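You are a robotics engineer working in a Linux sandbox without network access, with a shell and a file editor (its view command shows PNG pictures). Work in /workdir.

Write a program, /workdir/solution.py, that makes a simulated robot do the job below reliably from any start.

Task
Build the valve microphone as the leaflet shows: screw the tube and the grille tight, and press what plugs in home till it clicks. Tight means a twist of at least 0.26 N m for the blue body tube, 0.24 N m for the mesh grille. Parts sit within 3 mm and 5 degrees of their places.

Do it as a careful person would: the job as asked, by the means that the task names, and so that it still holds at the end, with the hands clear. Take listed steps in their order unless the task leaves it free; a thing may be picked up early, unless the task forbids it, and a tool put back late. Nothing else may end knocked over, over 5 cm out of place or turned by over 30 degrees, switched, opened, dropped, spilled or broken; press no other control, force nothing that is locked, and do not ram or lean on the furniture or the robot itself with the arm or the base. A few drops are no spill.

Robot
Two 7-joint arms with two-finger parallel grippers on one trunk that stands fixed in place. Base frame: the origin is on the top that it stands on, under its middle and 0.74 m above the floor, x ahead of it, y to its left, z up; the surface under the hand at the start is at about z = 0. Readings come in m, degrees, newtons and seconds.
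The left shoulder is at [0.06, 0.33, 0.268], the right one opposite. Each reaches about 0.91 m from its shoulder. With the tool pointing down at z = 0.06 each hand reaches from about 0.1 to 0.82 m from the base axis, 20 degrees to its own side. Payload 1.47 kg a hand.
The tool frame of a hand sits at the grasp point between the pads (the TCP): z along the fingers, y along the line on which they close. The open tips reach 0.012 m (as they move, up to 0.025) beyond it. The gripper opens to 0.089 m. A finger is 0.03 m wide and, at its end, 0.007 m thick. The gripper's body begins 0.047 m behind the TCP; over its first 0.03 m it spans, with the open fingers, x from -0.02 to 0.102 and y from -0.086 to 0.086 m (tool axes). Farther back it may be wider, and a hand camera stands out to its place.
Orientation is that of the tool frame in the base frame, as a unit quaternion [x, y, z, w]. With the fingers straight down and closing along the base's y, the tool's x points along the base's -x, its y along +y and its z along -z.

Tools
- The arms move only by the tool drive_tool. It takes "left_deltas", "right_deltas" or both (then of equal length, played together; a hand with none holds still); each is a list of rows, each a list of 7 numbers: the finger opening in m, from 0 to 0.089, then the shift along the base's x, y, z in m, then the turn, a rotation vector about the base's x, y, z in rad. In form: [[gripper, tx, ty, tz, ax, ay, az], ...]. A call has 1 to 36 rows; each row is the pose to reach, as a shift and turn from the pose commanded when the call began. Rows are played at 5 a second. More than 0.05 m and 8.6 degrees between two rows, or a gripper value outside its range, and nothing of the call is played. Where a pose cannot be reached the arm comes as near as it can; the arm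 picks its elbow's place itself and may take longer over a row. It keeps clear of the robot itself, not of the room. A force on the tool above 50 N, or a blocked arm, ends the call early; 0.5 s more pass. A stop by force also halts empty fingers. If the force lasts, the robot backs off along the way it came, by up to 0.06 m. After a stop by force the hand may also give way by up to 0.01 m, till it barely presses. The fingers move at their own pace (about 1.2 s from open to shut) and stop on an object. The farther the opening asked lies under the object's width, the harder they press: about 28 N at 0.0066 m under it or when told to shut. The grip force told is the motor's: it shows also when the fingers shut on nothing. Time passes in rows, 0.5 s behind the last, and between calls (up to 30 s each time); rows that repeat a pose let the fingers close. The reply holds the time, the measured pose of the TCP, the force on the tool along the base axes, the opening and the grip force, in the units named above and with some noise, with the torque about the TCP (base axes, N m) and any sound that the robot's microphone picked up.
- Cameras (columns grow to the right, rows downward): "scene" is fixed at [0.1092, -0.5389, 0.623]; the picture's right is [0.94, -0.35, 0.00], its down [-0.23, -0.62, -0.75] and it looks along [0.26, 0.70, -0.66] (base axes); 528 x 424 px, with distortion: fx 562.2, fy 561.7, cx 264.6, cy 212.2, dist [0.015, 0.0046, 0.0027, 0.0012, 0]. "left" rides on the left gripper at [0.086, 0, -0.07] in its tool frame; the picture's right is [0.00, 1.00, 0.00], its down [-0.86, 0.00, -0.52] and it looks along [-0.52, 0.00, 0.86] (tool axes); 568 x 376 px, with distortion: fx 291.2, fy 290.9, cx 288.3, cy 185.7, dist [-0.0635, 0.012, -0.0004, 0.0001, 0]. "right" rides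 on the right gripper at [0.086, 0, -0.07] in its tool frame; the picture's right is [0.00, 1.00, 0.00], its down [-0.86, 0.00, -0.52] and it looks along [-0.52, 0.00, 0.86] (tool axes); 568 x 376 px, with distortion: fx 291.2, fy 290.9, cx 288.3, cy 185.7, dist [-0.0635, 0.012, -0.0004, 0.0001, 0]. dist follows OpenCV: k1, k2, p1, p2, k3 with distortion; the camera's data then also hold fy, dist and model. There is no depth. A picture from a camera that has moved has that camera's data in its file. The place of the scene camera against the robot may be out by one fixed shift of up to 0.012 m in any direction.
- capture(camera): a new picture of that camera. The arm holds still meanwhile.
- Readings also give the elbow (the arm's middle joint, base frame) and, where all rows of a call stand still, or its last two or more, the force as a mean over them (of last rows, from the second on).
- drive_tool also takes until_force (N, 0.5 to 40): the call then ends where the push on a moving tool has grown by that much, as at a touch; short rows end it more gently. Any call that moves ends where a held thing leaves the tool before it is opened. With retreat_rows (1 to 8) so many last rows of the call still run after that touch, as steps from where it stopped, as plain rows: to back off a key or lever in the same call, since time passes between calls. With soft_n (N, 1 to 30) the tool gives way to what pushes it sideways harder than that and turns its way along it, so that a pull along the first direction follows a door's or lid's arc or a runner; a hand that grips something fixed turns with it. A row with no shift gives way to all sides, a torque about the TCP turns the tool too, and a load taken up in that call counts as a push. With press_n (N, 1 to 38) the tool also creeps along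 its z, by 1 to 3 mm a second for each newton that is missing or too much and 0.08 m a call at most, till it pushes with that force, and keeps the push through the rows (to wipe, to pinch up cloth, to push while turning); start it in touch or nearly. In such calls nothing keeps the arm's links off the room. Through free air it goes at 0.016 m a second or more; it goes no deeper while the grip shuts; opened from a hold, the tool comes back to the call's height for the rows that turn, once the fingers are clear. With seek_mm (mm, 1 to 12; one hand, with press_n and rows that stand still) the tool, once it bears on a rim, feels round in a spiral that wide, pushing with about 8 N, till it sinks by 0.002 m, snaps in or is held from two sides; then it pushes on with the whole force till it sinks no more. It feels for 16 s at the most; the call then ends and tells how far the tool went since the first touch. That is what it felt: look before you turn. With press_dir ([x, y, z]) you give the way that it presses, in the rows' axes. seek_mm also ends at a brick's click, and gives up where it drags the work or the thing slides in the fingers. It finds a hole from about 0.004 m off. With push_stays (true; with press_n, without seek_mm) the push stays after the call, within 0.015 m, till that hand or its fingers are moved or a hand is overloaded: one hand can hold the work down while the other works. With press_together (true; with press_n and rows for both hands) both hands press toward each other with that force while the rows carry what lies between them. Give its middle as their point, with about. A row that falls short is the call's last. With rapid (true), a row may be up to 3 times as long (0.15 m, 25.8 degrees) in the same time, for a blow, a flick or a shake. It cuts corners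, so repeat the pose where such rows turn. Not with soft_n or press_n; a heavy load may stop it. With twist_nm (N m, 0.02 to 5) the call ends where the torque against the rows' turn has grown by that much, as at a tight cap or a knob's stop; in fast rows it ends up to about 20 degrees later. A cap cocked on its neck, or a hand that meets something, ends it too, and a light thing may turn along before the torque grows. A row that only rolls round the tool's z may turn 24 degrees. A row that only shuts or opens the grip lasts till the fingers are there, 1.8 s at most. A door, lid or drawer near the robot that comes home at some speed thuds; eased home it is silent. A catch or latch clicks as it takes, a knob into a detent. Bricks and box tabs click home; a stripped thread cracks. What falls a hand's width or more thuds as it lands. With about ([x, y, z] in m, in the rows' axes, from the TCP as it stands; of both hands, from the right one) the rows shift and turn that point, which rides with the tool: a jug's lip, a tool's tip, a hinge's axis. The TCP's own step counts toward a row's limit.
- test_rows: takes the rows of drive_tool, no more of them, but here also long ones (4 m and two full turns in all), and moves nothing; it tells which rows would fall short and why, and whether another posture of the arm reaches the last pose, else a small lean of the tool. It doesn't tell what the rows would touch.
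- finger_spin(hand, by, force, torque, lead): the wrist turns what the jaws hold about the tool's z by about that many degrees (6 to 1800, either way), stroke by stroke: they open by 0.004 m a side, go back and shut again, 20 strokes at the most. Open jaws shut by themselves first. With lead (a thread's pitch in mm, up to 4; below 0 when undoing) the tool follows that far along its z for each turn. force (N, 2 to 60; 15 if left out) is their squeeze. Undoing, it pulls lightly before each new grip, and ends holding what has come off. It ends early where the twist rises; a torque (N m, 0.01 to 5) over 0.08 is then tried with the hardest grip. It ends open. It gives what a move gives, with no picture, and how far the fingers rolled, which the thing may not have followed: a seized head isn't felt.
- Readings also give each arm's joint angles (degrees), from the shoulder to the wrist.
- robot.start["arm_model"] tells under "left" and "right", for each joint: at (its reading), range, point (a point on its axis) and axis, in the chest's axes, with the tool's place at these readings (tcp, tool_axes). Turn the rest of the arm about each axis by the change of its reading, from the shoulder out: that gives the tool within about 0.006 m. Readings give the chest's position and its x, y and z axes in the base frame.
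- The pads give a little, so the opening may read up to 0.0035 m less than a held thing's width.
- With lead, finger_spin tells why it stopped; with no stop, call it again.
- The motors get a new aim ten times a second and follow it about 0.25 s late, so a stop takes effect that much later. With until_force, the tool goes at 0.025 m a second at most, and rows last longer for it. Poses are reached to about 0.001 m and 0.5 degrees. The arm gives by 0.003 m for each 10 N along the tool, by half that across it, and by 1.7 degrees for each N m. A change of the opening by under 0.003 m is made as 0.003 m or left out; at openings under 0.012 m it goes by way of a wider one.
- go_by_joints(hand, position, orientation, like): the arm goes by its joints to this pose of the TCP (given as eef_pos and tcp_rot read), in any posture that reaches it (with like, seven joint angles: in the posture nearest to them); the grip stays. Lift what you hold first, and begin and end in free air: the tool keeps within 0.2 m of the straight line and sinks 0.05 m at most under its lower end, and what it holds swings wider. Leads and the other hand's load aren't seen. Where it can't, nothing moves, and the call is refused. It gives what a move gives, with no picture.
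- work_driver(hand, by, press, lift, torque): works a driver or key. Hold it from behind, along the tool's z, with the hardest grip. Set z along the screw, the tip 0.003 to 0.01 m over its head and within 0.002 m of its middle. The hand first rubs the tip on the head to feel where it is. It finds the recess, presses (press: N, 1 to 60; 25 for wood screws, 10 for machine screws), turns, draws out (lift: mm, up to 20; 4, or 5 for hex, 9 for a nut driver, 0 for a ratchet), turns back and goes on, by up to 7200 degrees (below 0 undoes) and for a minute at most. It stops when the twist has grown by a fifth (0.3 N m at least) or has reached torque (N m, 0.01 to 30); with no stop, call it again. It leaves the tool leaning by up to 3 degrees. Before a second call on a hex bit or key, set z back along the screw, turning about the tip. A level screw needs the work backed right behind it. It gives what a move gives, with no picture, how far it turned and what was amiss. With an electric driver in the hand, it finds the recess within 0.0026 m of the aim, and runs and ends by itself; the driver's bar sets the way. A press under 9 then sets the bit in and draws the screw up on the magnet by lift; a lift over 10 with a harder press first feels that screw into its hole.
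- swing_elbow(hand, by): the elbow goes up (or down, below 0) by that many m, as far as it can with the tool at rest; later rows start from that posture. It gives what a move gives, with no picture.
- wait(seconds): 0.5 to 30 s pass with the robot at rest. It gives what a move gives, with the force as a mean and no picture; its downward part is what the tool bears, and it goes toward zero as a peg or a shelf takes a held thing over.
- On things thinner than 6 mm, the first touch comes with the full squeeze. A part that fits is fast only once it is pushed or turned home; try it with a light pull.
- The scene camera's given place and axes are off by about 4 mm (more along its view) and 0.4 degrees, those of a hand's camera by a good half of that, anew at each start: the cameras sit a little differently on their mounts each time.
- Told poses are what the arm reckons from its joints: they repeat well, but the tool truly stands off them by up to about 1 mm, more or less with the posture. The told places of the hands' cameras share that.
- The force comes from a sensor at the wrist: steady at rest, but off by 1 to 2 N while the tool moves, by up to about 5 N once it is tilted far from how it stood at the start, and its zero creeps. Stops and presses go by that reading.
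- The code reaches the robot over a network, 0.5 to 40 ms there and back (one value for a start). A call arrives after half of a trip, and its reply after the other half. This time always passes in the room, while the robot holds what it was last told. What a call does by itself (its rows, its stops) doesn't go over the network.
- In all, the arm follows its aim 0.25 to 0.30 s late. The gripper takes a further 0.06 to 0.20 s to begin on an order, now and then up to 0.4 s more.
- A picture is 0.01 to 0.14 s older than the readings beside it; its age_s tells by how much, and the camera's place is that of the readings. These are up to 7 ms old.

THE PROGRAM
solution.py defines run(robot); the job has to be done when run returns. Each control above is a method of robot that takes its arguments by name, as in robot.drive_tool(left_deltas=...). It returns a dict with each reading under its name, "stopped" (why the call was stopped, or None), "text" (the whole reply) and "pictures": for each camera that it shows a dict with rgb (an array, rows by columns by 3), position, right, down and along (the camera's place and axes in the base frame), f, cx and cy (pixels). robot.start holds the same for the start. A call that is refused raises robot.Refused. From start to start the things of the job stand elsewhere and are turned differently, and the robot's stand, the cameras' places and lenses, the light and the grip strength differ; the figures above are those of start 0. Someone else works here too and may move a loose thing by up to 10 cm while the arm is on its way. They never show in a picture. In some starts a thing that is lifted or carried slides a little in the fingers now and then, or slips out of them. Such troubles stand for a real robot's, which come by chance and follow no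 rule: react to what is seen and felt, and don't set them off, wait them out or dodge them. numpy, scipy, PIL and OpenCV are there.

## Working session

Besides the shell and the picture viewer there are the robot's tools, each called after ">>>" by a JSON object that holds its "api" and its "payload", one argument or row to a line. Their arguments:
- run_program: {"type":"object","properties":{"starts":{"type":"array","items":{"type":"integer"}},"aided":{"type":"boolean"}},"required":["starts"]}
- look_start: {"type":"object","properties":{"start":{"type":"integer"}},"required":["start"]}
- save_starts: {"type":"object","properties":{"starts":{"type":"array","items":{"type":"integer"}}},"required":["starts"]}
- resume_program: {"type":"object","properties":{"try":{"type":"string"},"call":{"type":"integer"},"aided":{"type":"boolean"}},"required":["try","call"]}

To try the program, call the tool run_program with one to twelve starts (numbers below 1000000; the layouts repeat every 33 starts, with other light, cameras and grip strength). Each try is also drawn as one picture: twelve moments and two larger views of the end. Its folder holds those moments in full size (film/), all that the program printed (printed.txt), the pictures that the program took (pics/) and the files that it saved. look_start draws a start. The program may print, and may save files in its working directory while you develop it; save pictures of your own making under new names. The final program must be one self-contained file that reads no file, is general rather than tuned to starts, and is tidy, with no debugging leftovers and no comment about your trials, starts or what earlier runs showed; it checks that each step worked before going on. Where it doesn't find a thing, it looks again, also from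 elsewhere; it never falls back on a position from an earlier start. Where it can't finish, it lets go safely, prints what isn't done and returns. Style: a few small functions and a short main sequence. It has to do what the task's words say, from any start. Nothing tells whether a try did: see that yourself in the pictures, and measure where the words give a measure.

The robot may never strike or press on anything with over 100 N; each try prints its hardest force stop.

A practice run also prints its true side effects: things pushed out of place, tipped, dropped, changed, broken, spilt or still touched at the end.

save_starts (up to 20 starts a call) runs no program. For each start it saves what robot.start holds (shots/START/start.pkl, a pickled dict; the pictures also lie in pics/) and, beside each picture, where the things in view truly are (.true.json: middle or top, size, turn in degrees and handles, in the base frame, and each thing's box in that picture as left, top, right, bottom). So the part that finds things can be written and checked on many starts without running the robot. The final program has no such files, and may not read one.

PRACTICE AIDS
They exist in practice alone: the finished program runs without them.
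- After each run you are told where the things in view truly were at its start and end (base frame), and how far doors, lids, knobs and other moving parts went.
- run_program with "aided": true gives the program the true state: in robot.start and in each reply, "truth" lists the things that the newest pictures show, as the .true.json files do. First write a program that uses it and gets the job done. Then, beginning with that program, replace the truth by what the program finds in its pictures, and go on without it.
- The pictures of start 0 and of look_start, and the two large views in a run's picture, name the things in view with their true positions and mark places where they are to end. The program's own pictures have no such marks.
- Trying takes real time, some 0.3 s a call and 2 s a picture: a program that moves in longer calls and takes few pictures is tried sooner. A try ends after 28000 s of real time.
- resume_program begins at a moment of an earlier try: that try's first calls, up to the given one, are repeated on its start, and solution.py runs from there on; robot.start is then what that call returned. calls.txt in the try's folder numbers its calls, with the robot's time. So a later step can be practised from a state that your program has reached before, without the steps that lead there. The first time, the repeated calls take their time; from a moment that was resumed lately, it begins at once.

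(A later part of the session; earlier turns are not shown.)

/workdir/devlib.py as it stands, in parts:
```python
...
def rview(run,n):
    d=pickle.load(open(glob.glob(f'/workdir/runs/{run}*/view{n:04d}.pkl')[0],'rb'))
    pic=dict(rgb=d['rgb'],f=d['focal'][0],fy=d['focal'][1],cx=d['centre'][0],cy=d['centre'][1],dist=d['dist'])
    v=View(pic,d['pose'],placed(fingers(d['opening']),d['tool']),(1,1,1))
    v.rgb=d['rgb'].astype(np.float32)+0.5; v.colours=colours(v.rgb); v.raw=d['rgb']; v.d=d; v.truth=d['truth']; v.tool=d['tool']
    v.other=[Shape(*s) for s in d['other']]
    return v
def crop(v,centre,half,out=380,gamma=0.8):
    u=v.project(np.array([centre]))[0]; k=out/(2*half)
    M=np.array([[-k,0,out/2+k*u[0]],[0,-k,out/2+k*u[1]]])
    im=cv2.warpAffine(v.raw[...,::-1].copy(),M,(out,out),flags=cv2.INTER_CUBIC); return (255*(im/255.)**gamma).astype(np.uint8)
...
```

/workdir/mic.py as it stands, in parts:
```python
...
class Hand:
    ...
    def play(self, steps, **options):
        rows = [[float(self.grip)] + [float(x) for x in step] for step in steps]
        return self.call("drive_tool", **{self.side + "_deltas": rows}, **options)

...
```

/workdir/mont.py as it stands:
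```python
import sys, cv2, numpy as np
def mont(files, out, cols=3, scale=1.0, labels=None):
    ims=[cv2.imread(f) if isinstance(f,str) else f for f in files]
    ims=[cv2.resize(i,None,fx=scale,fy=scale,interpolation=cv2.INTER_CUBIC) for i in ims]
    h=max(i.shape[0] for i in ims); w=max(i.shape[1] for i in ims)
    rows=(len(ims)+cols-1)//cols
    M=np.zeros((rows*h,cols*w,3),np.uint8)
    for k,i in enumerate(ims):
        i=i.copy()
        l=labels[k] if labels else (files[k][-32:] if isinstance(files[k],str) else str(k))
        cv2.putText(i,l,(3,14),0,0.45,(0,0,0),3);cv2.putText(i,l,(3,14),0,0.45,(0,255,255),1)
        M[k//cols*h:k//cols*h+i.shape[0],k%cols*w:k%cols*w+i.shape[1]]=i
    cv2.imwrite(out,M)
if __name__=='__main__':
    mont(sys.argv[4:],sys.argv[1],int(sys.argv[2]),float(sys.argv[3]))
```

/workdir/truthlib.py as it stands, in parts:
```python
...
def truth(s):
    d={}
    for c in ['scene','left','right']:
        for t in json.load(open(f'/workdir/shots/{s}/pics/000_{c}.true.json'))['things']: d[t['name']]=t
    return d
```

```bash
cd /workdir && sed -n '/^grasp/,$p' runs/020_start3/log.txt | grep -v "capture\|wait seconds=0.5" | sed 's/ t=[0-9.]*//; s/drive_tool//; s/M=\[[^]]*\]//; s/  */ /g' | cut -c1-150 | head -44; cat > t26.py <<'E'
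from devlib import *
fs=sorted(glob.glob('runs/020_start3/view*.pkl'))[-11:]
ims=[]
for f in fs[:1]+fs[1::2]+fs[:1]+fs[2::2]:
    v=rview('020_start3',int(f[-8:-4])); c=np.array(v.truth['rubber ring']['centre'])
    ims.append(crop(v,c,115,260))
cv2.imwrite('v/a.png',np.vstack([np.hstack(ims[:6]),np.hstack(ims[6:])]))
E
python t26.py
```

```text
grasp (55, -40) 0.30
 #75 right_deltas=1x[67. 2.42 6.38 -7.4 0.17 -0.2 0.23] -> p=[321.3 184.5 50.5] F=[-0.9 -0.2 0.5] w=66.9 g=0.0 
 #76 right_deltas=11x[ 67. 6.02 11.48 -14.77 0.23 -0.29 0.21] until_force=5 -> p=[328. 195.3 36.8] F=[-1.1 -0.4 0.1] w=66.9 g=0.1 
== CHECKPOINT 76 at ring cpu=28
 #79 right_deltas=3x[53. 0. 0. 0. 0. 0. 0.] -> p=[327.9 196.3 37. ] F=[-1.09 -0.23 1.17] w=53.1 g=0.9 
 #80 wait seconds=1 -> p=[327.9 196.3 36.9] F=[-1.1 0.11 1.46] w=53.1 g=0.9 
 #83 right_deltas=4x[53. 0. 0. 12. 0. 0. 0.] -> p=[328. 195.8 48.6] F=[-0.8 -0.3 0.6] w=52.8 g=0.0 
 #84 wait seconds=1 -> p=[328. 195.9 48.6] F=[-0.74 -0.25 0.51] w=52.8 g=0.1 
ring rubber ring c=[328.3 198.2 12.1] tilt=0.2 TRUE [328. 198. 13.] tilt=0 yaw=-91.0
MOVED rubber ring [328. 198. 13.] -> [324. 201. 26.] by #87
 #87 right_deltas=5x[ 53. 0. 0. -12. 0. 0. 0.] -> p=[325.8 197.6 40.4] F=[-3.4 -0.7 6.3] w=53.7 g=1.7 
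MOVED rubber ring [324. 201. 26.] -> [328. 197. 13.] by #88
 #88 right_deltas=3x[63. 0. 0. 0. 0. 0. 0.] -> p=[325.5 197.7 40.7] F=[-0.91 -0.18 0.77] w=63.3 g=0.0 
 #89 right_deltas=3x[49.5 0. 0. 0. 0. 0. 0. ] -> p=[325.3 197.7 39.7] F=[-0.61 -0.39 1.15] w=49.2 g=0.0 
 #90 wait seconds=1 -> p=[325.2 198.2 40. ] F=[-0.78 -0.27 0.47] w=49.2 g=0.8 
 #93 right_deltas=5x[49.5 0. 0. 12. 0. 0. 0. ] -> p=[327.3 196.3 47.8] F=[-0.9 -0.1 0.1] w=49.2 g=0.1 
 #94 wait seconds=1 -> p=[327.3 196.4 47.7] F=[-0.91 -0.19 0.2 ] w=49.2 g=0.1 
ring rubber ring c=[328.3 198.2 12.1] tilt=0.2 TRUE [328. 197. 13.] tilt=0 yaw=-94.0
 #97 right_deltas=5x[ 49.5 0. 0. -12. 0. 0. 0. ] -> p=[327.5 196.8 41.4] F=[-3. -4.4 10.1] w=50.4 g=3.9 
 #98 right_deltas=3x[63. 0. 0. 0. 0. 0. 0.] -> p=[328.2 196.4 42.3] F=[-0.96 -0.13 0.44] w=62.4 g=0.0 
 #99 right_deltas=3x[46. 0. 0. 0. 0. 0. 0.] -> p=[328.4 196.2 42.7] F=[-0.99 -0.58 1.12] w=45.6 g=0.2 
 #100 wait seconds=1 -> p=[328.3 196.2 42.7] F=[-0.36 -0.69 1.7 ] w=45.6 g=0.0 
 #103 right_deltas=4x[46. 0. 0. 12. 0. 0. 0.] -> p=[327. 196.3 48. ] F=[-0.8 -0.2 0.1] w=45.6 g=0.1 
 #104 wait seconds=1 -> p=[327.3 196.4 48.2] F=[-0.9 -0.2 0.12] w=45.6 g=0.1 
ring rubber ring c=[328.3 198.2 12.1] tilt=0.2 TRUE [326. 198. 13.] tilt=0 yaw=-94.0
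 #107 right_deltas=5x[ 46. 0. 0. -12. 0. 0. 0.] -> p=[328.3 196.7 41.6] F=[-2.1 -4.1 9.3] w=47.1 g=2.6 
 #108 right_deltas=3x[63. 0. 0. 0. 0. 0. 0.] -> p=[328.4 196.4 42.4] F=[-0.99 -0.23 0.54] w=62.7 g=0.0 
 #109 right_deltas=3x[42. 0. 0. 0. 0. 0. 0.] -> p=[328.1 196.7 42.9] F=[-1.58 0.1 1.08] w=42.0 g=0.0 
 #110 wait seconds=1 -> p=[328.2 196.6 42.9] F=[-1.92 0.8 2.02] w=41.7 g=0.0 
 #113 right_deltas=5x[42. 0. 0. 12. 0. 0. 0.] -> p=[327.5 196.4 48.2] F=[-1.2 -0.1 0.4] w=42.0 g=0.0 
 #114 wait seconds=1 -> p=[327.4 196.6 48.3] F=[-1.12 -0.19 0.32] w=42.0 g=0.0 
ring rubber ring c=[328.3 198.2 12.1] tilt=0.2 TRUE [325. 198. 13.] tilt=0 yaw=-94.0
 #117 right_deltas=5x[ 42. 0. 0. -12. 0. 0. 0.] -> p=[327.5 196.8 42.4] F=[-3.7 -3.6 9.8] w=42.3 g=1.9 
 #118 right_deltas=3x[63. 0. 0. 0. 0. 0. 0.] -> p=[327.4 196.9 43. ] F=[-1.01 -0.24 0.44] w=63.3 g=0.0 
 #119 right_deltas=3x[36. 0. 0. 0. 0. 0. 0.] -> p=[327.3 197. 43.4] F=[-1.47 -0.02 0.91] w=36.0 g=0.1 
 #120 wait seconds=1 -> p=[327.3 196.9 43.4] F=[-1.65 0.4 1.55] w=36.0 g=0.0 
 #123 right_deltas=5x[36. 0. 0. 12. 0. 0. 0.] -> p=[327. 196.4 47.7] F=[-1. -0.5 0.3] w=36.0 g=0.0 
 #124 wait seconds=1 -> p=[327. 196.5 47.8] F=[-0.92 -0.51 0.15] w=36.0 g=0.0 
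ring rubber ring c=[328.3 198.2 12.1] tilt=0.2 TRUE [325. 198. 13.] tilt=0 yaw=-94.0
 #127 right_deltas=5x[ 36. 0. 0. -12. 0. 0. 0.] -> p=[328.3 196.9 41.6] F=[-1.3 -3.6 9.3] w=36.9 g=1.2 
 #128 right_deltas=3x[63. 0. 0. 0. 0. 0. 0.] -> p=[326.9 197.3 43.1] F=[-0.87 -0.28 0.71] w=62.7 g=0.0 
```

View /workdir/v/a.png

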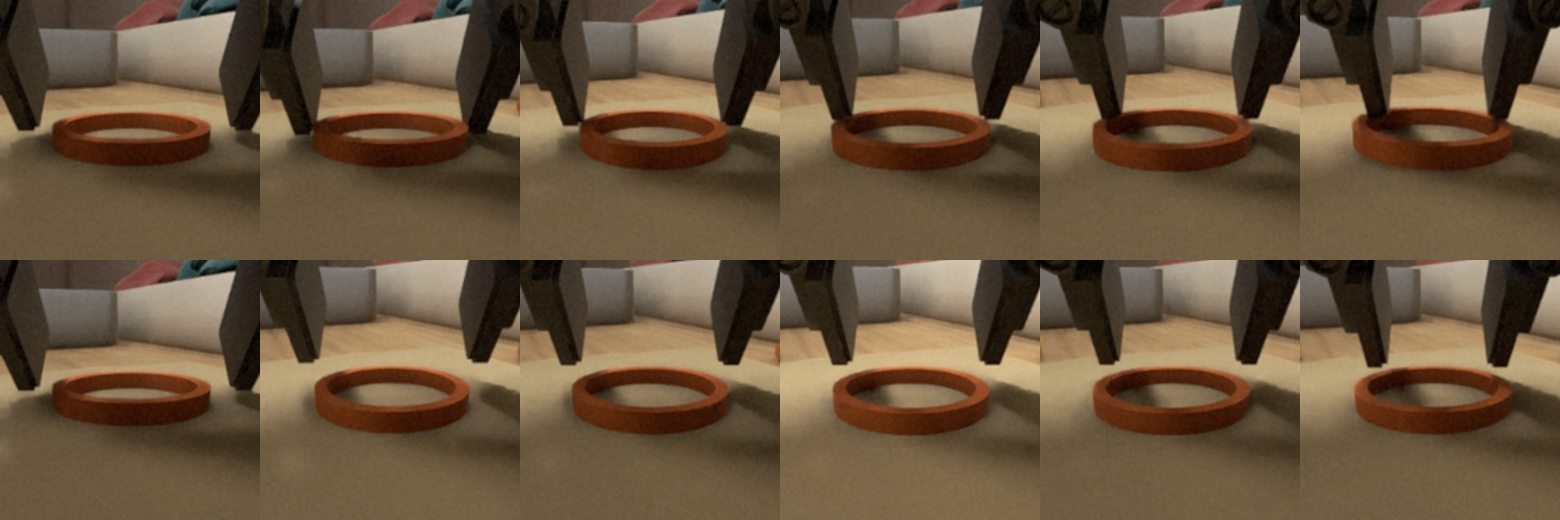

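```bash
cd /workdir; wc -l src/*.py tail.py; cat src/00_head.py src/10_geometry.py src/20_parts.py
```

```text
   12 src/00_head.py
  168 src/10_geometry.py
   29 src/15_paints.py
   59 src/20_parts.py
  224 src/30_vision.py
  168 src/40_finding.py
  212 src/50_robot.py
  113 src/55_grips.py
  185 src/60_bench.py
  204 src/70_taking.py
  146 src/80_fitting.py
   74 src/90_main.py
   93 tail.py
 1687 total
"""Builds the valve microphone of the leaflet."""
from collections import namedtuple
from copy import copy
from functools import cache
from itertools import product

import cv2
import numpy as np
from numpy.linalg import inv, norm
from scipy.spatial import KDTree
from scipy.spatial.transform import Rotation

# ---------------------------------------------------------------- geometry

MM = 0.001
EYE = np.eye(4)
UP = EYE[2, :3]


def shift(x=0.0, y=0.0, z=0.0):
    T = np.eye(4)
    T[:3, 3] = x, y, z
    return T


def turn(axis, degrees):
    T = np.eye(4)
    T[:3, :3] = cv2.Rodrigues(EYE["xyz".index(axis), :3] * np.radians(degrees))[0]
    return T


def frame(position, z, x):
    """The pose at this position whose z is given and whose x lies as near as can be to x."""
    z = unit(z)
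    x = unit(x - z * np.dot(x, z))
    T = shift(*position)
    T[:3, :3] = np.c_[x, np.cross(z, x), z]
    return T


def nudge(T, step):
    """T shifted by step[:3] and turned about its own origin by step[3:], both in the outer axes."""
    out = shift(*(T[:3, 3] + step[:3]))
    out[:3, :3] = cv2.Rodrigues(np.array(step[3:], float))[0] @ T[:3, :3]
    return out


def step_between(A, B):
    """The step with which nudge takes A to B."""
    return np.r_[B[:3, 3] - A[:3, 3], Rotation.from_matrix(B[:3, :3] @ A[:3, :3].T).as_rotvec()]


def apply(T, points):
    return points @ np.swapaxes(T[..., :3, :3], -1, -2) + T[..., None, :3, 3]


def unit(v):
    return np.asarray(v) / (norm(v, axis=-1, keepdims=True) + 1e-12)


Shape = namedtuple("Shape", "paint pose half bore round taper rims")


def rod(paint, diameter, z0, z1, bore=0, top=None, at=(0, 0), axes=EYE, rims=(-1, 1)):
    """A cylinder, tube or cone along z, in mm."""
    top = diameter if top is None else top
    r = (diameter + top) / 4
    return Shape(paint, axes @ shift(*np.r_[at, (z0 + z1) / 2] * MM), np.array([r, r, (z1 - z0) / 2]) * MM,
                 np.array([bore, bore]) * MM / 2, True, (top - diameter) / 2 / (z1 - z0), rims)


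def bar(paint, wx, wy, z0, z1, bore=(0, 0), at=(0, 0), axes=EYE, rims=(-1, 1)):
    """A box or a rectangular tube along z, in mm."""
    return Shape(paint, axes @ shift(*np.r_[at, (z0 + z1) / 2] * MM), np.array([wx, wy, z1 - z0]) * MM / 2,
                 np.array(bore) * MM / 2, False, 0.0, rims)


def placed(shapes, T):
    return [s._replace(pose=T @ s.pose) for s in shapes]


class Solid:
    """A union of shapes that tells distances and what it hides."""

    def __init__(self, shapes):
        back = np.array([inv(s.pose) for s in shapes], np.float32)
        self.axes = back[:, :3, :3].transpose(1, 0, 2).reshape(-1, 3)
        self.origin = back[:, :3, 3].T.reshape(-1, 1)
        self.half = np.array([s.half for s in shapes], np.float32).T[..., None]
        self.bore = np.array([s.bore if s.bore[0] else (-1, -1) for s in shapes], np.float32).T[..., None]
        self.round = np.array([[s.round] for s in shapes])
        self.taper = np.array([[s.taper] for s in shapes], np.float32)

    def distance(self, points):
        """Signed distance of each point (any leading shape) to the nearest shape."""
        flat = points.reshape(-1, 3).astype(np.float32)
        out = np.concatenate([self._distance(flat[i:i + 4000]) for i in range(0, max(len(flat), 1), 4000)])
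        return out.reshape(points.shape[:-1])

    def _distance(self, points):
        x, y, z = (self.axes @ points.T + self.origin).reshape(3, len(self.round), -1)
        radius = np.sqrt(x * x + y * y)
        x = np.where(self.round, radius, np.abs(x))
        y = np.where(self.round, 0, np.abs(y))
        dx, dy, dz = x - self.half[0] - self.taper * z, y - self.half[1], np.abs(z) - self.half[2]
        dx = np.maximum(dx, np.minimum(self.bore[0] - x, self.bore[1] - y))
        outside = np.sqrt(np.maximum(dx, 0) ** 2 + np.maximum(dy, 0) ** 2 + np.maximum(dz, 0) ** 2)
        return (outside + np.minimum(np.maximum(np.maximum(dx, dy), dz), 0)).min(0)

    def hides(self, points, eye):
        """Which points can't be seen from the eye."""
        ray, length = unit(eye - points), norm(eye - points, axis=1)
        travel, hidden = np.full(len(points), 0.0004), np.zeros(len(points), bool)
        live = np.arange(len(points))
        while len(live):
            d = self.distance(points[live] + ray[live] * travel[live, None])
            hidden[live] = d < -0.0001
            travel[live] += np.maximum(d, 0) + 0.0004 + 0.03 * np.minimum(travel, length - travel)[live]
            live = live[~hidden[live] & (travel[live] < length[live] - 0.015)]
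        return hidden


def loop(half, is_round, spacing):
    """Points round a circle or a rectangle in the plane z = 0, and their outward normals."""
    if is_round:
        a = np.linspace(0, 2 * np.pi, max(12, int(2 * np.pi * half[0] / spacing)), endpoint=False)
        normals = np.c_[np.cos(a), np.sin(a), 0 * a]
        return normals * half[0], normals
    points, normals = [], []
    for k, sign in product((0, 1), (-1, 1)):
        along = spread(half[1 - k], spacing)[:, None] * EYE[1 - k, :3]
        points.append(along + sign * half[k] * EYE[k, :3])
        normals.append(np.tile(sign * EYE[k, :3], (len(along), 1)))
    return np.concatenate(points), np.concatenate(normals)


def spread(half, spacing):
    n = max(1, round(2 * half / spacing))
    return (np.arange(n) + 0.5) * 2 * half / n - half


def outline(shape, eye, spacing):
    """Points on a shape's edges and silhouette, with the edge's direction and the way into the shape."""
    up, half, lines = EYE[2, :3], shape.half, []
    for end in shape.rims:
        walls = [(half[:2] + shape.taper * end * half[2], 1)] + [(shape.bore, -1)] * bool(shape.bore[0])
        for size, side in walls:
            points, normals = loop(size, shape.round, spacing)
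            lines.append((points + end * half[2] * up, np.cross(up, normals), -side * normals - end * up))
    z = spread(half[2], spacing)[:, None]
    if shape.round:
        e = apply(inv(shape.pose), eye[None])[0]
        cosine = (half[0] + shape.taper * e[2]) / (np.hypot(e[0], e[1]) + 1e-9)
        angles = np.arctan2(e[1], e[0]) + np.array([-1, 1]) * np.arccos(cosine) if abs(cosine) < 1 else []
        corners = [half[0] * np.array([np.cos(a), np.sin(a), 0]) for a in angles]
    else:
        corners = [np.array([i * half[0], j * half[1], 0]) for i, j in product((-1, 1), repeat=2)]
    for corner in corners:
        way, one = up + shape.taper * unit(corner), np.ones_like(z)
        lines.append((corner + z * way, one * way, -one * unit(corner)))
    if not lines:
        return np.zeros((3, 0, 3))
    points, way, inward = (np.concatenate(x) for x in zip(*lines))
    return np.array([apply(shape.pose, points), way @ shape.pose[:3, :3].T, inward @ shape.pose[:3, :3].T])


def skin(shape, spacing):
    """Points spread evenly over a shape's outer surface."""
    half, patches = shape.half, []
    for z in spread(half[2], spacing):
        patches.append(loop(half[:2] + shape.taper * z, shape.round, spacing)[0] + [0, 0, z])
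    for end in (-1, 1):
        size = half[:2] + shape.taper * end * half[2]
        grid = np.array(list(product(spread(size[0], spacing), spread(size[1], spacing), [end * half[2]])))
        r = norm(grid[:, :2], axis=1)
        on = (r < size[0]) & (r >= shape.bore[0]) if shape.round else (np.abs(grid[:, :2]) >= shape.bore).any(1)
        patches.append(grid[on])
    return apply(shape.pose, np.concatenate(patches))


# ---------------------------------------------------------------- the things

FACING = turn("y", 90)

SHAPES = {
    "base": [rod("slate", 150, 0, 11.8), rod("steel", 40, 12, 20, top=24, rims=()), rod("black", 20, 20, 32, rims=()),
             rod("steel", 30, 32, 46, top=50, rims=()), rod("steel", 53, 46, 62, rims=(1,)),
             rod("steel", 44.7, 62, 77.6, rims=(-1,)), rod("red", 11.2, 77.6, 84, 6.3, at=(-9.85, 9.1)),
             rod("black", 13.4, 77.6, 84, 8.7, at=(-11.3, -7.6)), rod("white", 15.5, 77.6, 84, 10.3, at=(12.65, 0)),
             bar("brass", 7.4, 35.8, 77.6, 84, (2.4, 30.6)), bar("steel", 15, 20.9, 11.8, 35.3, (8.2, 14.1), at=(56.6, 0))],
    "beige board": [bar("beige", 210, 210, 0, 9), bar("wood", 16, 40, 9, 21, at=(50, -60))]
    + [rod("wood", bore + 11, 9, 15, bore, at=(-60, y)) for bore, y in ((10.4, 60), (6.4, -7), (8.4, -67))],
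    "purple board": [bar("wood", 210, 250, 0, 8.5), bar("purple", 198, 238, 8, 9, rims=(1,)),
                     bar("wood", 14.6, 20.8, 9, 33, (8.4, 14.4), at=(60, 8)), rod("wood", 4.8, 9, 16, at=(-60, -5))],
    "tube": [rod("blue", 51.8, 0, 80, 45.4), rod("steel", 46.4, 80, 96, 38.8)],
    "pop screen": [bar("black", 14.6, 20.6, 0, 24, (8.4, 14.4)), rod("black", 81, -3.5, 3.5, axes=shift(z=0.0645) @ FACING)],
    "post": [bar("steel", 7.8, 13.9, 0, 125)],
    "grille": [rod("steel", 54.2, 0, 13.5, 46.9), rod("mesh", 53, 13.5, 46, rims=()), rod("mesh", 53, 46, 55, top=50, rims=()),
               rod("mesh", 50, 55, 62, top=38.6, rims=()), rod("mesh", 38.6, 62, 66, top=14, rims=())],
    "circuit board": [bar("green", 1.6, 30, 0, 76), bar("white", 11.6, 22, 74.6, 88.6), rod("gold", 4.8, 88.6, 96)],
    "rubber ring": [rod("rubber", 55, 0, 6.5, 46)],
    "brass ring": [rod("brass", 56.4, 0, 6.4, 47.2)],
    "capsule": [rod("black", 11.8, 0, 10), rod("ivory", 32, -6, 6, axes=shift(z=0.025) @ FACING),
                rod("foil", 24.7, -6.1, 6.1, axes=shift(z=0.025) @ FACING)],
    "capacitor": [rod("gold", 6, 0, 6.6), rod("red", 10.5, 6.6, 42.6)],
    "transformer": [rod("gold", 8, 0, 6.5), rod("copper", 13.9, 6.5, 28.5)],
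    "valve": [rod("gold", 10, 0, 6.5), rod("white", 16, 6.5, 15.5), rod("mesh", 10, 15.5, 42, rims=()),
              rod("steel", 13.4, 42, 47, rims=()), rod("steel", 13.4, 47, 52, top=6, rims=()),
              rod("glass", 16, 15.5, 47, rims=()), rod("glass", 16, 47, 54, top=7, rims=())],
}

HOLDERS = {"valve": ("beige board", -60, 60), "capacitor": ("beige board", -60, -7), "transformer": ("beige board", -60, -67),
           "circuit board": ("beige board", 50, -60), "capsule": ("purple board", -60, -5), "post": ("purple board", 60, 8),
           "pop screen": ("purple board", 60, -75)}


def finger_tip(opening):
    """How far beyond the TCP the finger tips stand; they swing on links of 55 mm."""
    return np.sqrt(0.055 ** 2 - (opening / 2 - 0.009) ** 2) - 0.030


def fingers(opening, rounding=1.7):
    """The two finger tips, as short as their rounded corners make them look, then the thicker parts behind them."""
    w, tip = opening / 2 / MM, finger_tip(opening) / MM
    slabs = ((29.4, 0.1, 7.6, 40, rounding), (33, 3, 13, 40, 14), (34, 3, 37, 70, 36))
    return [bar("black", wide, outer - inner, tip - back, tip - front, at=(0, side * (w + (inner + outer) / 2)), rims=(1,))
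            for wide, inner, outer, back, front in slabs for side in (-1, 1)]


def gripper(opening):
    w, tip = opening / 2 / MM, finger_tip(opening) / MM
    return fingers(opening, 0) + [bar("black", 40, 2 * w + 96, tip - 85, tip - 72), bar("black", 42, 104, -70, -47),
                               bar("black", 76, 104, -150, -70), bar("black", 26, 36, -120, -80, at=(-46, 0)),
                               bar("black", 26, 44, -96, -66, at=(91, 0)), bar("black", 60, 30, -128, -88, at=(62, 0))]


CAMERA = frame([0.0857, 0, -0.0711], [-0.517, 0, 0.856], [0, 1, 0])
```

```bash
cd /workdir; cat src/50_robot.py src/55_grips.py
```

```text
# ---------------------------------------------------------------- the robot

OPEN, SHUT = 0.089, 0.0
NEVER = 100
STIFFNESS = np.array([1500, 1500, 1000, 1000, 1000, 800, 800])  # of the joints, in N m for each radian
PAD_GIVE = 0.00008  # m for each newton


class Trouble(Exception):
    """A step did not work."""


class Arm:
    """The kinematics of one arm, for many postures at once. Angles are in radians."""

    def __init__(self, model, chest):
        self.at, self.limits = np.radians(model["at"]), np.radians(model["range"]).T
        self.limits[0, 1] = np.radians(-55)  # the upper arm isn't to lean far back into unseen room
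        self.axes, self.points = unit(np.array(model["axis"])), np.array(model["point"]) + chest
        self.tool = frame(np.array(model["tcp"]) + chest, model["tool_axes"][2], model["tool_axes"][0])

    def chain(self, joints):
        """The tool's pose, and a point on each joint's axis with that axis."""
        steps = np.tile(EYE, (len(joints), 7, 1, 1))
        turns = Rotation.from_rotvec(((joints - self.at)[..., None] * self.axes).reshape(-1, 3))
        steps[..., :3, :3] = turns.as_matrix().reshape(-1, 7, 3, 3)
        steps[..., :3, 3] = self.points - (steps[..., :3, :3] @ self.points[..., None])[..., 0]
        for k in range(1, 7):
            steps[:, k] = steps[:, k - 1] @ steps[:, k]
        axes = (steps[..., :3, :3] @ self.axes[..., None])[..., 0]
        return steps[:, 6] @ self.tool, apply(steps, self.points[:, None])[:, :, 0], axes

    def balls(self, joints):
        """The middles of balls of 48 mm radius that make up the arm from the elbow to the gripper."""
        tool, points, axes = self.chain(joints)
        forearm = points[:, 5, None] - np.array([(0, -0.01), (0, 0.05), (0.06, 0.055), (0.12, 0.035), (0.18, 0), (0.25, 0), (0.32, 0)]) @ axes[:, 4:6]
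        wrist = tool[:, None, :3, 3] - np.c_[[0.17, 0.215, 0.26]] * tool[:, None, :3, 2]
        return np.concatenate([points[:, 2:4], forearm, wrist], axis=1)

    def give(self, joints, force):
        """The shift and turn by which the tool gives way to this force on it."""
        tool, points, axes = (x[0] for x in self.chain(joints[None]))
        J = np.c_[np.cross(axes, tool[:3, 3] - points), axes].T
        return J @ (force @ J[:3] / STIFFNESS) + np.r_[force, 0, 0, 0] * PAD_GIVE

    def limbs(self, joints):
        points = self.chain(joints[None])[1][0]
        return [rod("black", width, -60, norm(b - a) / MM + more, axes=frame(a, b - a, [0.5, 0.6, 0.7]))
                for a, b, width, more in zip(points[[1, 3, 4]], points[[3, 4, 6]], (190, 150, 130), (60, 60, 0))]

    def solve(self, targets, like=None):
        """Joint angles for each target, near `like` or else in the easiest posture, and a cost for the strain."""
        if like is not None:
            return self._descend(targets, np.broadcast_to(like, (len(targets), 7)), False)
        wrist = targets[:, :3, 3] - 0.15 * targets[:, :3, 2] - self.points[0]
        seeds = np.radians([[0, 10, 0, 120, 0, 50, 0], [-22, 5, 26, 150, 158, -25, 0], [22, 5, -26, 150, -158, -25, 0]])
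        joints, targets = np.repeat(seeds, len(targets), axis=0), np.tile(targets, (len(seeds), 1, 1))
        joints[:, 0] += np.tile(np.arctan2(wrist[:, 1], wrist[:, 0]) * self.axes[0, 2], len(seeds))
        tool, _, axes = self.chain(joints)
        joints[:, 6] = (steps_to(tool, targets)[:, 3:] * axes[:, 6]).sum(1)
        joints, strain = self._descend(targets, joints, True)
        best = strain.reshape(len(seeds), -1).argmin(0) * len(wrist) + np.arange(len(wrist))
        return joints[best], strain[best]

    def _descend(self, targets, joints, afresh):
        low, high = self.limits + np.radians([[3], [-3]])
        for k in range(40):
            tool, points, axes = self.chain(joints)
            miss = steps_to(tool, targets) * [1, 1, 1, 0.3, 0.3, 0.3]
            J = np.concatenate([np.cross(axes, tool[:, None, :3, 3] - points), 0.3 * axes], axis=2).transpose(0, 2, 1)
            bound = np.arange(7) < (6 if afresh and k < 12 else 7)
            crowding = (np.maximum(joints - high + 0.2, 0) - np.maximum(low + 0.2 - joints, 0)) * bound
            wish = -(crowding + joints * [0, 0, 0.2, 0, 0.03, 0, 0] * afresh) * (k < 32)
            lack = miss[..., None] - J @ wish[..., None]
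            step = wish + (J.transpose(0, 2, 1) @ np.linalg.solve(J @ J.transpose(0, 2, 1) + 2e-4 * np.eye(6), lack))[..., 0]
            joints = joints + step / np.maximum(1, np.abs(step).max(1, keepdims=True) / 0.4)
            joints = np.where(bound, np.clip(joints, low, high), (joints + np.pi) % (2 * np.pi) - np.pi)
        strain = 40 * (crowding ** 2).sum(1) + 0.3 * joints[:, 2] ** 2 + 0.25 * joints[:, 4] ** 2
        return joints, np.where(norm(miss, axis=1) < 0.0007, strain, NEVER)


def steps_to(poses, targets):
    turns = Rotation.from_matrix(targets[:, :3, :3] @ poses[:, :3, :3].transpose(0, 2, 1))
    return np.c_[targets[:, :3, 3] - poses[:, :3, 3], turns.as_rotvec()]


class Hand:
    """One arm with its gripper and camera: what it last read, what it holds, and its plain moves."""

    def __init__(self, robot, side):
        self.robot, self.side, self.sign = robot, side, 1 if side == "left" else -1
        self.arm = Arm(robot.start["arm_model"][side], np.array(robot.start["chest position"]))
        self.cast, self.mount = colour_cast(robot.start["pictures"][side]), EYE
        self.grip, self.load, self.held, self.width, self.other = OPEN, None, EYE, 0.0, None
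        self.rest, self.clicked = np.zeros(3), False
        self.read(robot.start)

    def read(self, reply):
        self.pose = shift(*reply[self.side + "_eef_pos"])
        self.pose[:3, :3] = Rotation.from_quat(reply[self.side + "_tcp_rot"]).as_matrix()
        self.joints = np.radians(reply[self.side + "_joint angles"])
        self.opening = reply[self.side + "_opening"]
        self.force = np.array(reply.get(self.side + "_mean force", reply[self.side + "_force"]))

    def call(self, control, **arguments):
        reply = getattr(self.robot, control)(**arguments)
        self.read(reply)
        self.other.read(reply)
        self.clicked |= "snap" in reply["text"]
        for hand in (self, self.other):
            if hand.load and (hand.opening < hand.width - 0.005 or hand is self and "left the tool" in reply["text"]):
                name, hand.load = hand.load, None
                raise Trouble(f"the {name} slipped from the fingers")
        return reply

    def play(self, steps, **options):
        rows = [[float(self.grip)] + [float(x) for x in step] for step in steps]
        return self.call("drive_tool", **{self.side + "_deltas": rows}, **options)

    def move(self, target, pace=0.025, rest=1, **options):
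        """Goes straight to the target with so many metres a row. Tells whether nothing stopped it."""
        while True:
            step = step_between(self.pose, target)
            count = int(max(norm(step[:3]) / pace, norm(step[3:]) / 0.12)) + 1
            shares = np.minimum(np.arange(1, count + rest + 1) / count, 1)[:36]
            reply = self.play(shares[:, None] * step, **options)
            if reply["stopped"] or shares[-1] == 1 or norm(step_between(self.pose, target)) > norm(step) - 0.005:
                return not reply["stopped"]

    def move_exactly(self, target, pace=0.025):
        self.move(target, pace, rest=2)
        for _ in range(3):
            miss = step_between(self.pose, target)
            if norm(miss[:3]) > 0.0003 or norm(miss[3:]) > 0.006:
                self.play([0.6 * miss] * 2)

    def tare(self):
        self.call("wait", seconds=1)
        self.rest, self.clicked = self.force, False

    def push(self):
        """How hard the tool bears down."""
        return (self.force - self.rest)[2]

    def bear(self, push):
        """Moves the arm's aim so that the tool, staying where it is, comes nearer to pushing straight down that hard."""
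        step = self.arm.give(self.joints, self.force - self.rest - push * UP)
        self.play([step / 2, step, step, step])

    def ease(self, push=0.0):
        for _ in range(5):
            if norm(self.force - self.rest - push * UP) > 1.2:
                self.bear(push)

        if abs(opening - self.grip) > 0.0005:
            self.grip = np.clip(opening, SHUT, OPEN)
            self.play(np.zeros((3, 6)))

    def reach(self, target, grasp):
        """Feels its way to a grasp; after a touch it leaves room for the fingers to close."""
        if not self.move(target, 0.002, until_force=5):
            growth = finger_tip(grasp.width) - finger_tip(self.opening)
            self.move(self.pose @ shift(z=-0.001 - max(growth, 0)), 0.002)

    def grasp(self, name, held, width):
        """Closes on a part of this width that lies at `held` in the tool's frame."""
        self.set_grip(width - 0.0015 if name == "rubber ring" else SHUT)
        if not -0.004 < self.opening - width < 0.002:
            raise Trouble(f"the fingers did not close on the {name} as they should")
        self.load, self.held, self.width = name, held, self.opening

    def release(self, gap):
        self.load = None
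        self.set_grip(self.opening + 2 * gap)

    def swing(self, joints):
        """Goes by the joints to this posture. Tells whether the robot took the order."""
        pose = self.arm.chain(joints[None])[0][0]
        try:
            reply = self.call("go_by_joints", hand=self.side, position=pose[:3, 3].tolist(), like=np.degrees(joints).tolist(),
                              orientation=Rotation.from_matrix(pose[:3, :3]).as_quat().tolist())
        except self.robot.Refused:
            return False
        if reply["stopped"]:
            raise Trouble(f"the {self.side} arm was stopped on its way")
        return True

    def look(self):
        self.call("wait", seconds=0.5)
        picture = self.robot.capture(camera=self.side)["pictures"][self.side]
        return View(picture, self.pose @ CAMERA @ self.mount, placed(fingers(self.opening), self.pose), self.cast)

    def calibrate(self, views):
        """Finds how the camera truly sits on the hand from the finger tips in these views, and corrects the views."""
        tips = [(v, v.fingers[:2], lambda x, v=v: inv(v.pose @ nudge(EYE, x)), v.fingers[2:]) for v in views]
        offset = nudge(EYE, align(tips, spans((2, 2, 4, 0, 0, 0.25)), (14, 6, 3, 2))[0])
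        self.mount = self.mount @ offset
        for view in views:
            view.pose = view.pose @ offset
            view.blind = view.covered(view.fingers)

    def carried(self):
        return placed(SHAPES.get(self.load, []), self.pose @ self.held)

    def shapes(self):
        return placed(gripper(self.opening), self.pose) + self.carried()

    def body(self):
        return self.shapes() + self.arm.limbs(self.joints)


# ---------------------------------------------------------------- grips

DOWN = turn("y", 180)
ROUND = tuple(range(0, 360, 15))
THREADED = ("tube", "grille")
Grasp = namedtuple("Grasp", "pose width gap cost kind")

# How a part is held for fitting: width, rolls round its axis, and heights on it of the finger tips, best first.
TOP_GRIPS = {
    "transformer": [(13.9, ROUND, (17, 18.5, 20, 21.5))],
    "capacitor": [(10.5, ROUND, (30.5, 32, 34))],
    "valve": [(16, ROUND, (30, 33, 36))],
    "circuit board": [(11.6, (90, 270), (73, 76))],
    "rubber ring": [(55, ROUND, (0.5, 2))],
    "tube": [(51.8, ROUND, (52, 58, 64))],
    "brass ring": [(56.4, ROUND, (0.5, 2, 3.5))],
    "capsule": [(32, (0, 180), (17, 20, 22))],
    "grille": [(53, ROUND, (22, 28, 34))],
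    "post": [(13.9, (0, 180), (102, 110)), (7.8, (90, 270), (102, 110))],
    "pop screen": [(7, (90, 270), (82, 88))],
}
# How a lying part is taken across: width, rolls, heights on it up to which the fingers reach, and how far they pass its axis.
SIDE_GRIPS = {
    "transformer": [(13.9, ROUND, (15.5, 14, 17), (6, 4.5, 3))],
    "capacitor": [(10.5, ROUND, (27, 22, 17), (4.5, 3.5, 2.5))],
    "valve": [(16, ROUND, (27, 22, 32), (7, 5, 3.5))],
    "tube": [(51.8, ROUND, (46, 38, 54, 30), (14, 9, 5))],
    "grille": [(54, ROUND, (18, 24, 12), (14, 9, 5))],
}
# How a flat part is taken by the corners of slanted fingers, which serves both where it lies and for fitting it:
# width, the height on it at which it is best held, and the height that the fingers stay above as far aside as given last.
FLAT_GRIPS = {"circuit board": (22, 84, 77.5, 2.5), "capsule": (32, 25, 4, 30), "post": (13.9, 110, 85, 30), "pop screen": (81, 64.5, 40, 30)}


def grasp(width, gap, cost, roll, pitch, height, across=0.0, depth=0.0):
    """A grasp in a part's frame: the point of its axis at this height lies so far across the pads and behind their tips."""
    at_pads = shift(across * MM, 0, finger_tip(width * MM) - depth * MM)
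    return Grasp(turn("z", roll) @ shift(z=height * MM) @ turn("y", pitch) @ DOWN @ inv(at_pads),
                 width * MM, gap * MM, cost, (width, pitch))


@cache
def top_grasps(name):
    """Grasps for fitting a part, the upright ones cheapest."""
    pitches = {0: 0, -14: 1.5, 14: 1.5, -28: 4, 28: 4}
    if name in THREADED:
        pitches = {0: 0}
    elif name == "rubber ring":  # by the corners of slanted fingers, since it goes down past all that stands on the head
        pitches = {-40: 0.3, 54: 0}
    return [grasp(width, gap, 0.4 * k + 0.3 * j + 0.1 * (6 - gap) + cost, roll, pitch, tip, -15 * np.sign(pitch) * ("ring" in name))
            for k, (width, rolls, tips) in enumerate(TOP_GRIPS[name])
            for (j, tip), roll, (pitch, cost), gap in product(enumerate(tips), rolls, pitches.items(), (6, 3.5))
            ] + (slanted_grasps(*FLAT_GRIPS[name]) if name in FLAT_GRIPS else [])


def slanted_grasps(width, middle, lowest, aside):
    options = []
    for pitch, side, roll, past, gap in product((30, 45, 60, 75, 90), (-1, 1), (0, 180), (5, 4, 3, 2), (6, 3.5)):
        cosine, sine = np.cos(np.radians(pitch)), np.sin(np.radians(pitch))
        corner, along = max(middle, lowest + sine * min((past + aside) / cosine, 30)), min(past / cosine, 30)
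        cost = 2 + abs(pitch - 50) / 30 + 0.6 * (5 - past) + 0.1 * (6 - gap)
        options.append(grasp(width, gap, cost, roll, side * pitch, corner - along * sine, side * (15 - along), past - along * cosine))
    return options


@cache
def side_grasps(name):
    options = []
    for width, rolls, edges, depths in SIDE_GRIPS[name]:
        for (j, edge), (k, depth), roll, side, lean, gap in product(enumerate(edges), enumerate(depths), rolls, (-1, 1),
                                                                    (0, -12, 12, -24, 24), (6, 3.5)):
            slant = np.tan(np.radians(lean))
            edge -= max(slant * depth, -slant * (width / 2 + 6))
            cost = 0.25 * j + 2 * (1 - depth / depths[0]) + abs(lean) / 12 + 0.15 * (6 - gap)
            if (side, lean) != (1, -24):  # there the camera would be in the other hand's way
                options.append(grasp(width, gap, cost, roll, side * (90 + lean), edge, 15 * side, depth))
    return options


@cache
def foot_grasps(name):
    """Grasps for a part that stands on its head."""
    width = SIDE_GRIPS[name][0][0]
    return [grasp(width, 6, abs(pitch) / 25, roll, 180 + pitch, 17) for roll, pitch in product(ROUND, (0, -15, 15))]


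@cache
def cloud(opening):
    """Points on the gripper, opened by so many mm, and the room that each should have."""
    shapes = gripper(min(opening * MM, OPEN))
    fineness = [(0.004, 0.003)] * 2 + [(0.008, 0.003)] * 2 + [(0.014, 0.008)] * 2 + [(0.021, 0.012)] * 6
    patches = [skin(shape, spacing) for shape, (spacing, _) in zip(shapes, fineness)]
    return np.concatenate(patches), np.repeat([margin for _, margin in fineness], [len(p) for p in patches])


def crowding(room, margin):
    """A cost for each row of clearances: nothing where all have their margin, 10 at a touch."""
    return 10 * np.square(np.maximum(1 - room / margin, 0)).reshape(len(room), -1).max(1)


def cheapest(cost, further):
    """The index with the least cost + further(indices), and that sum. The second part is only worked out where it may matter."""
    best, least = None, NEVER
    order = np.argsort(cost)
    for chunk in np.array_split(order, len(order) // 80 + 1):
        if not len(chunk) or cost[chunk[0]] >= least:
            break
        total = cost[chunk] + further(chunk)
        if total.min() < least:
            best, least = chunk[total.argmin()], total.min()
    return best, least
```

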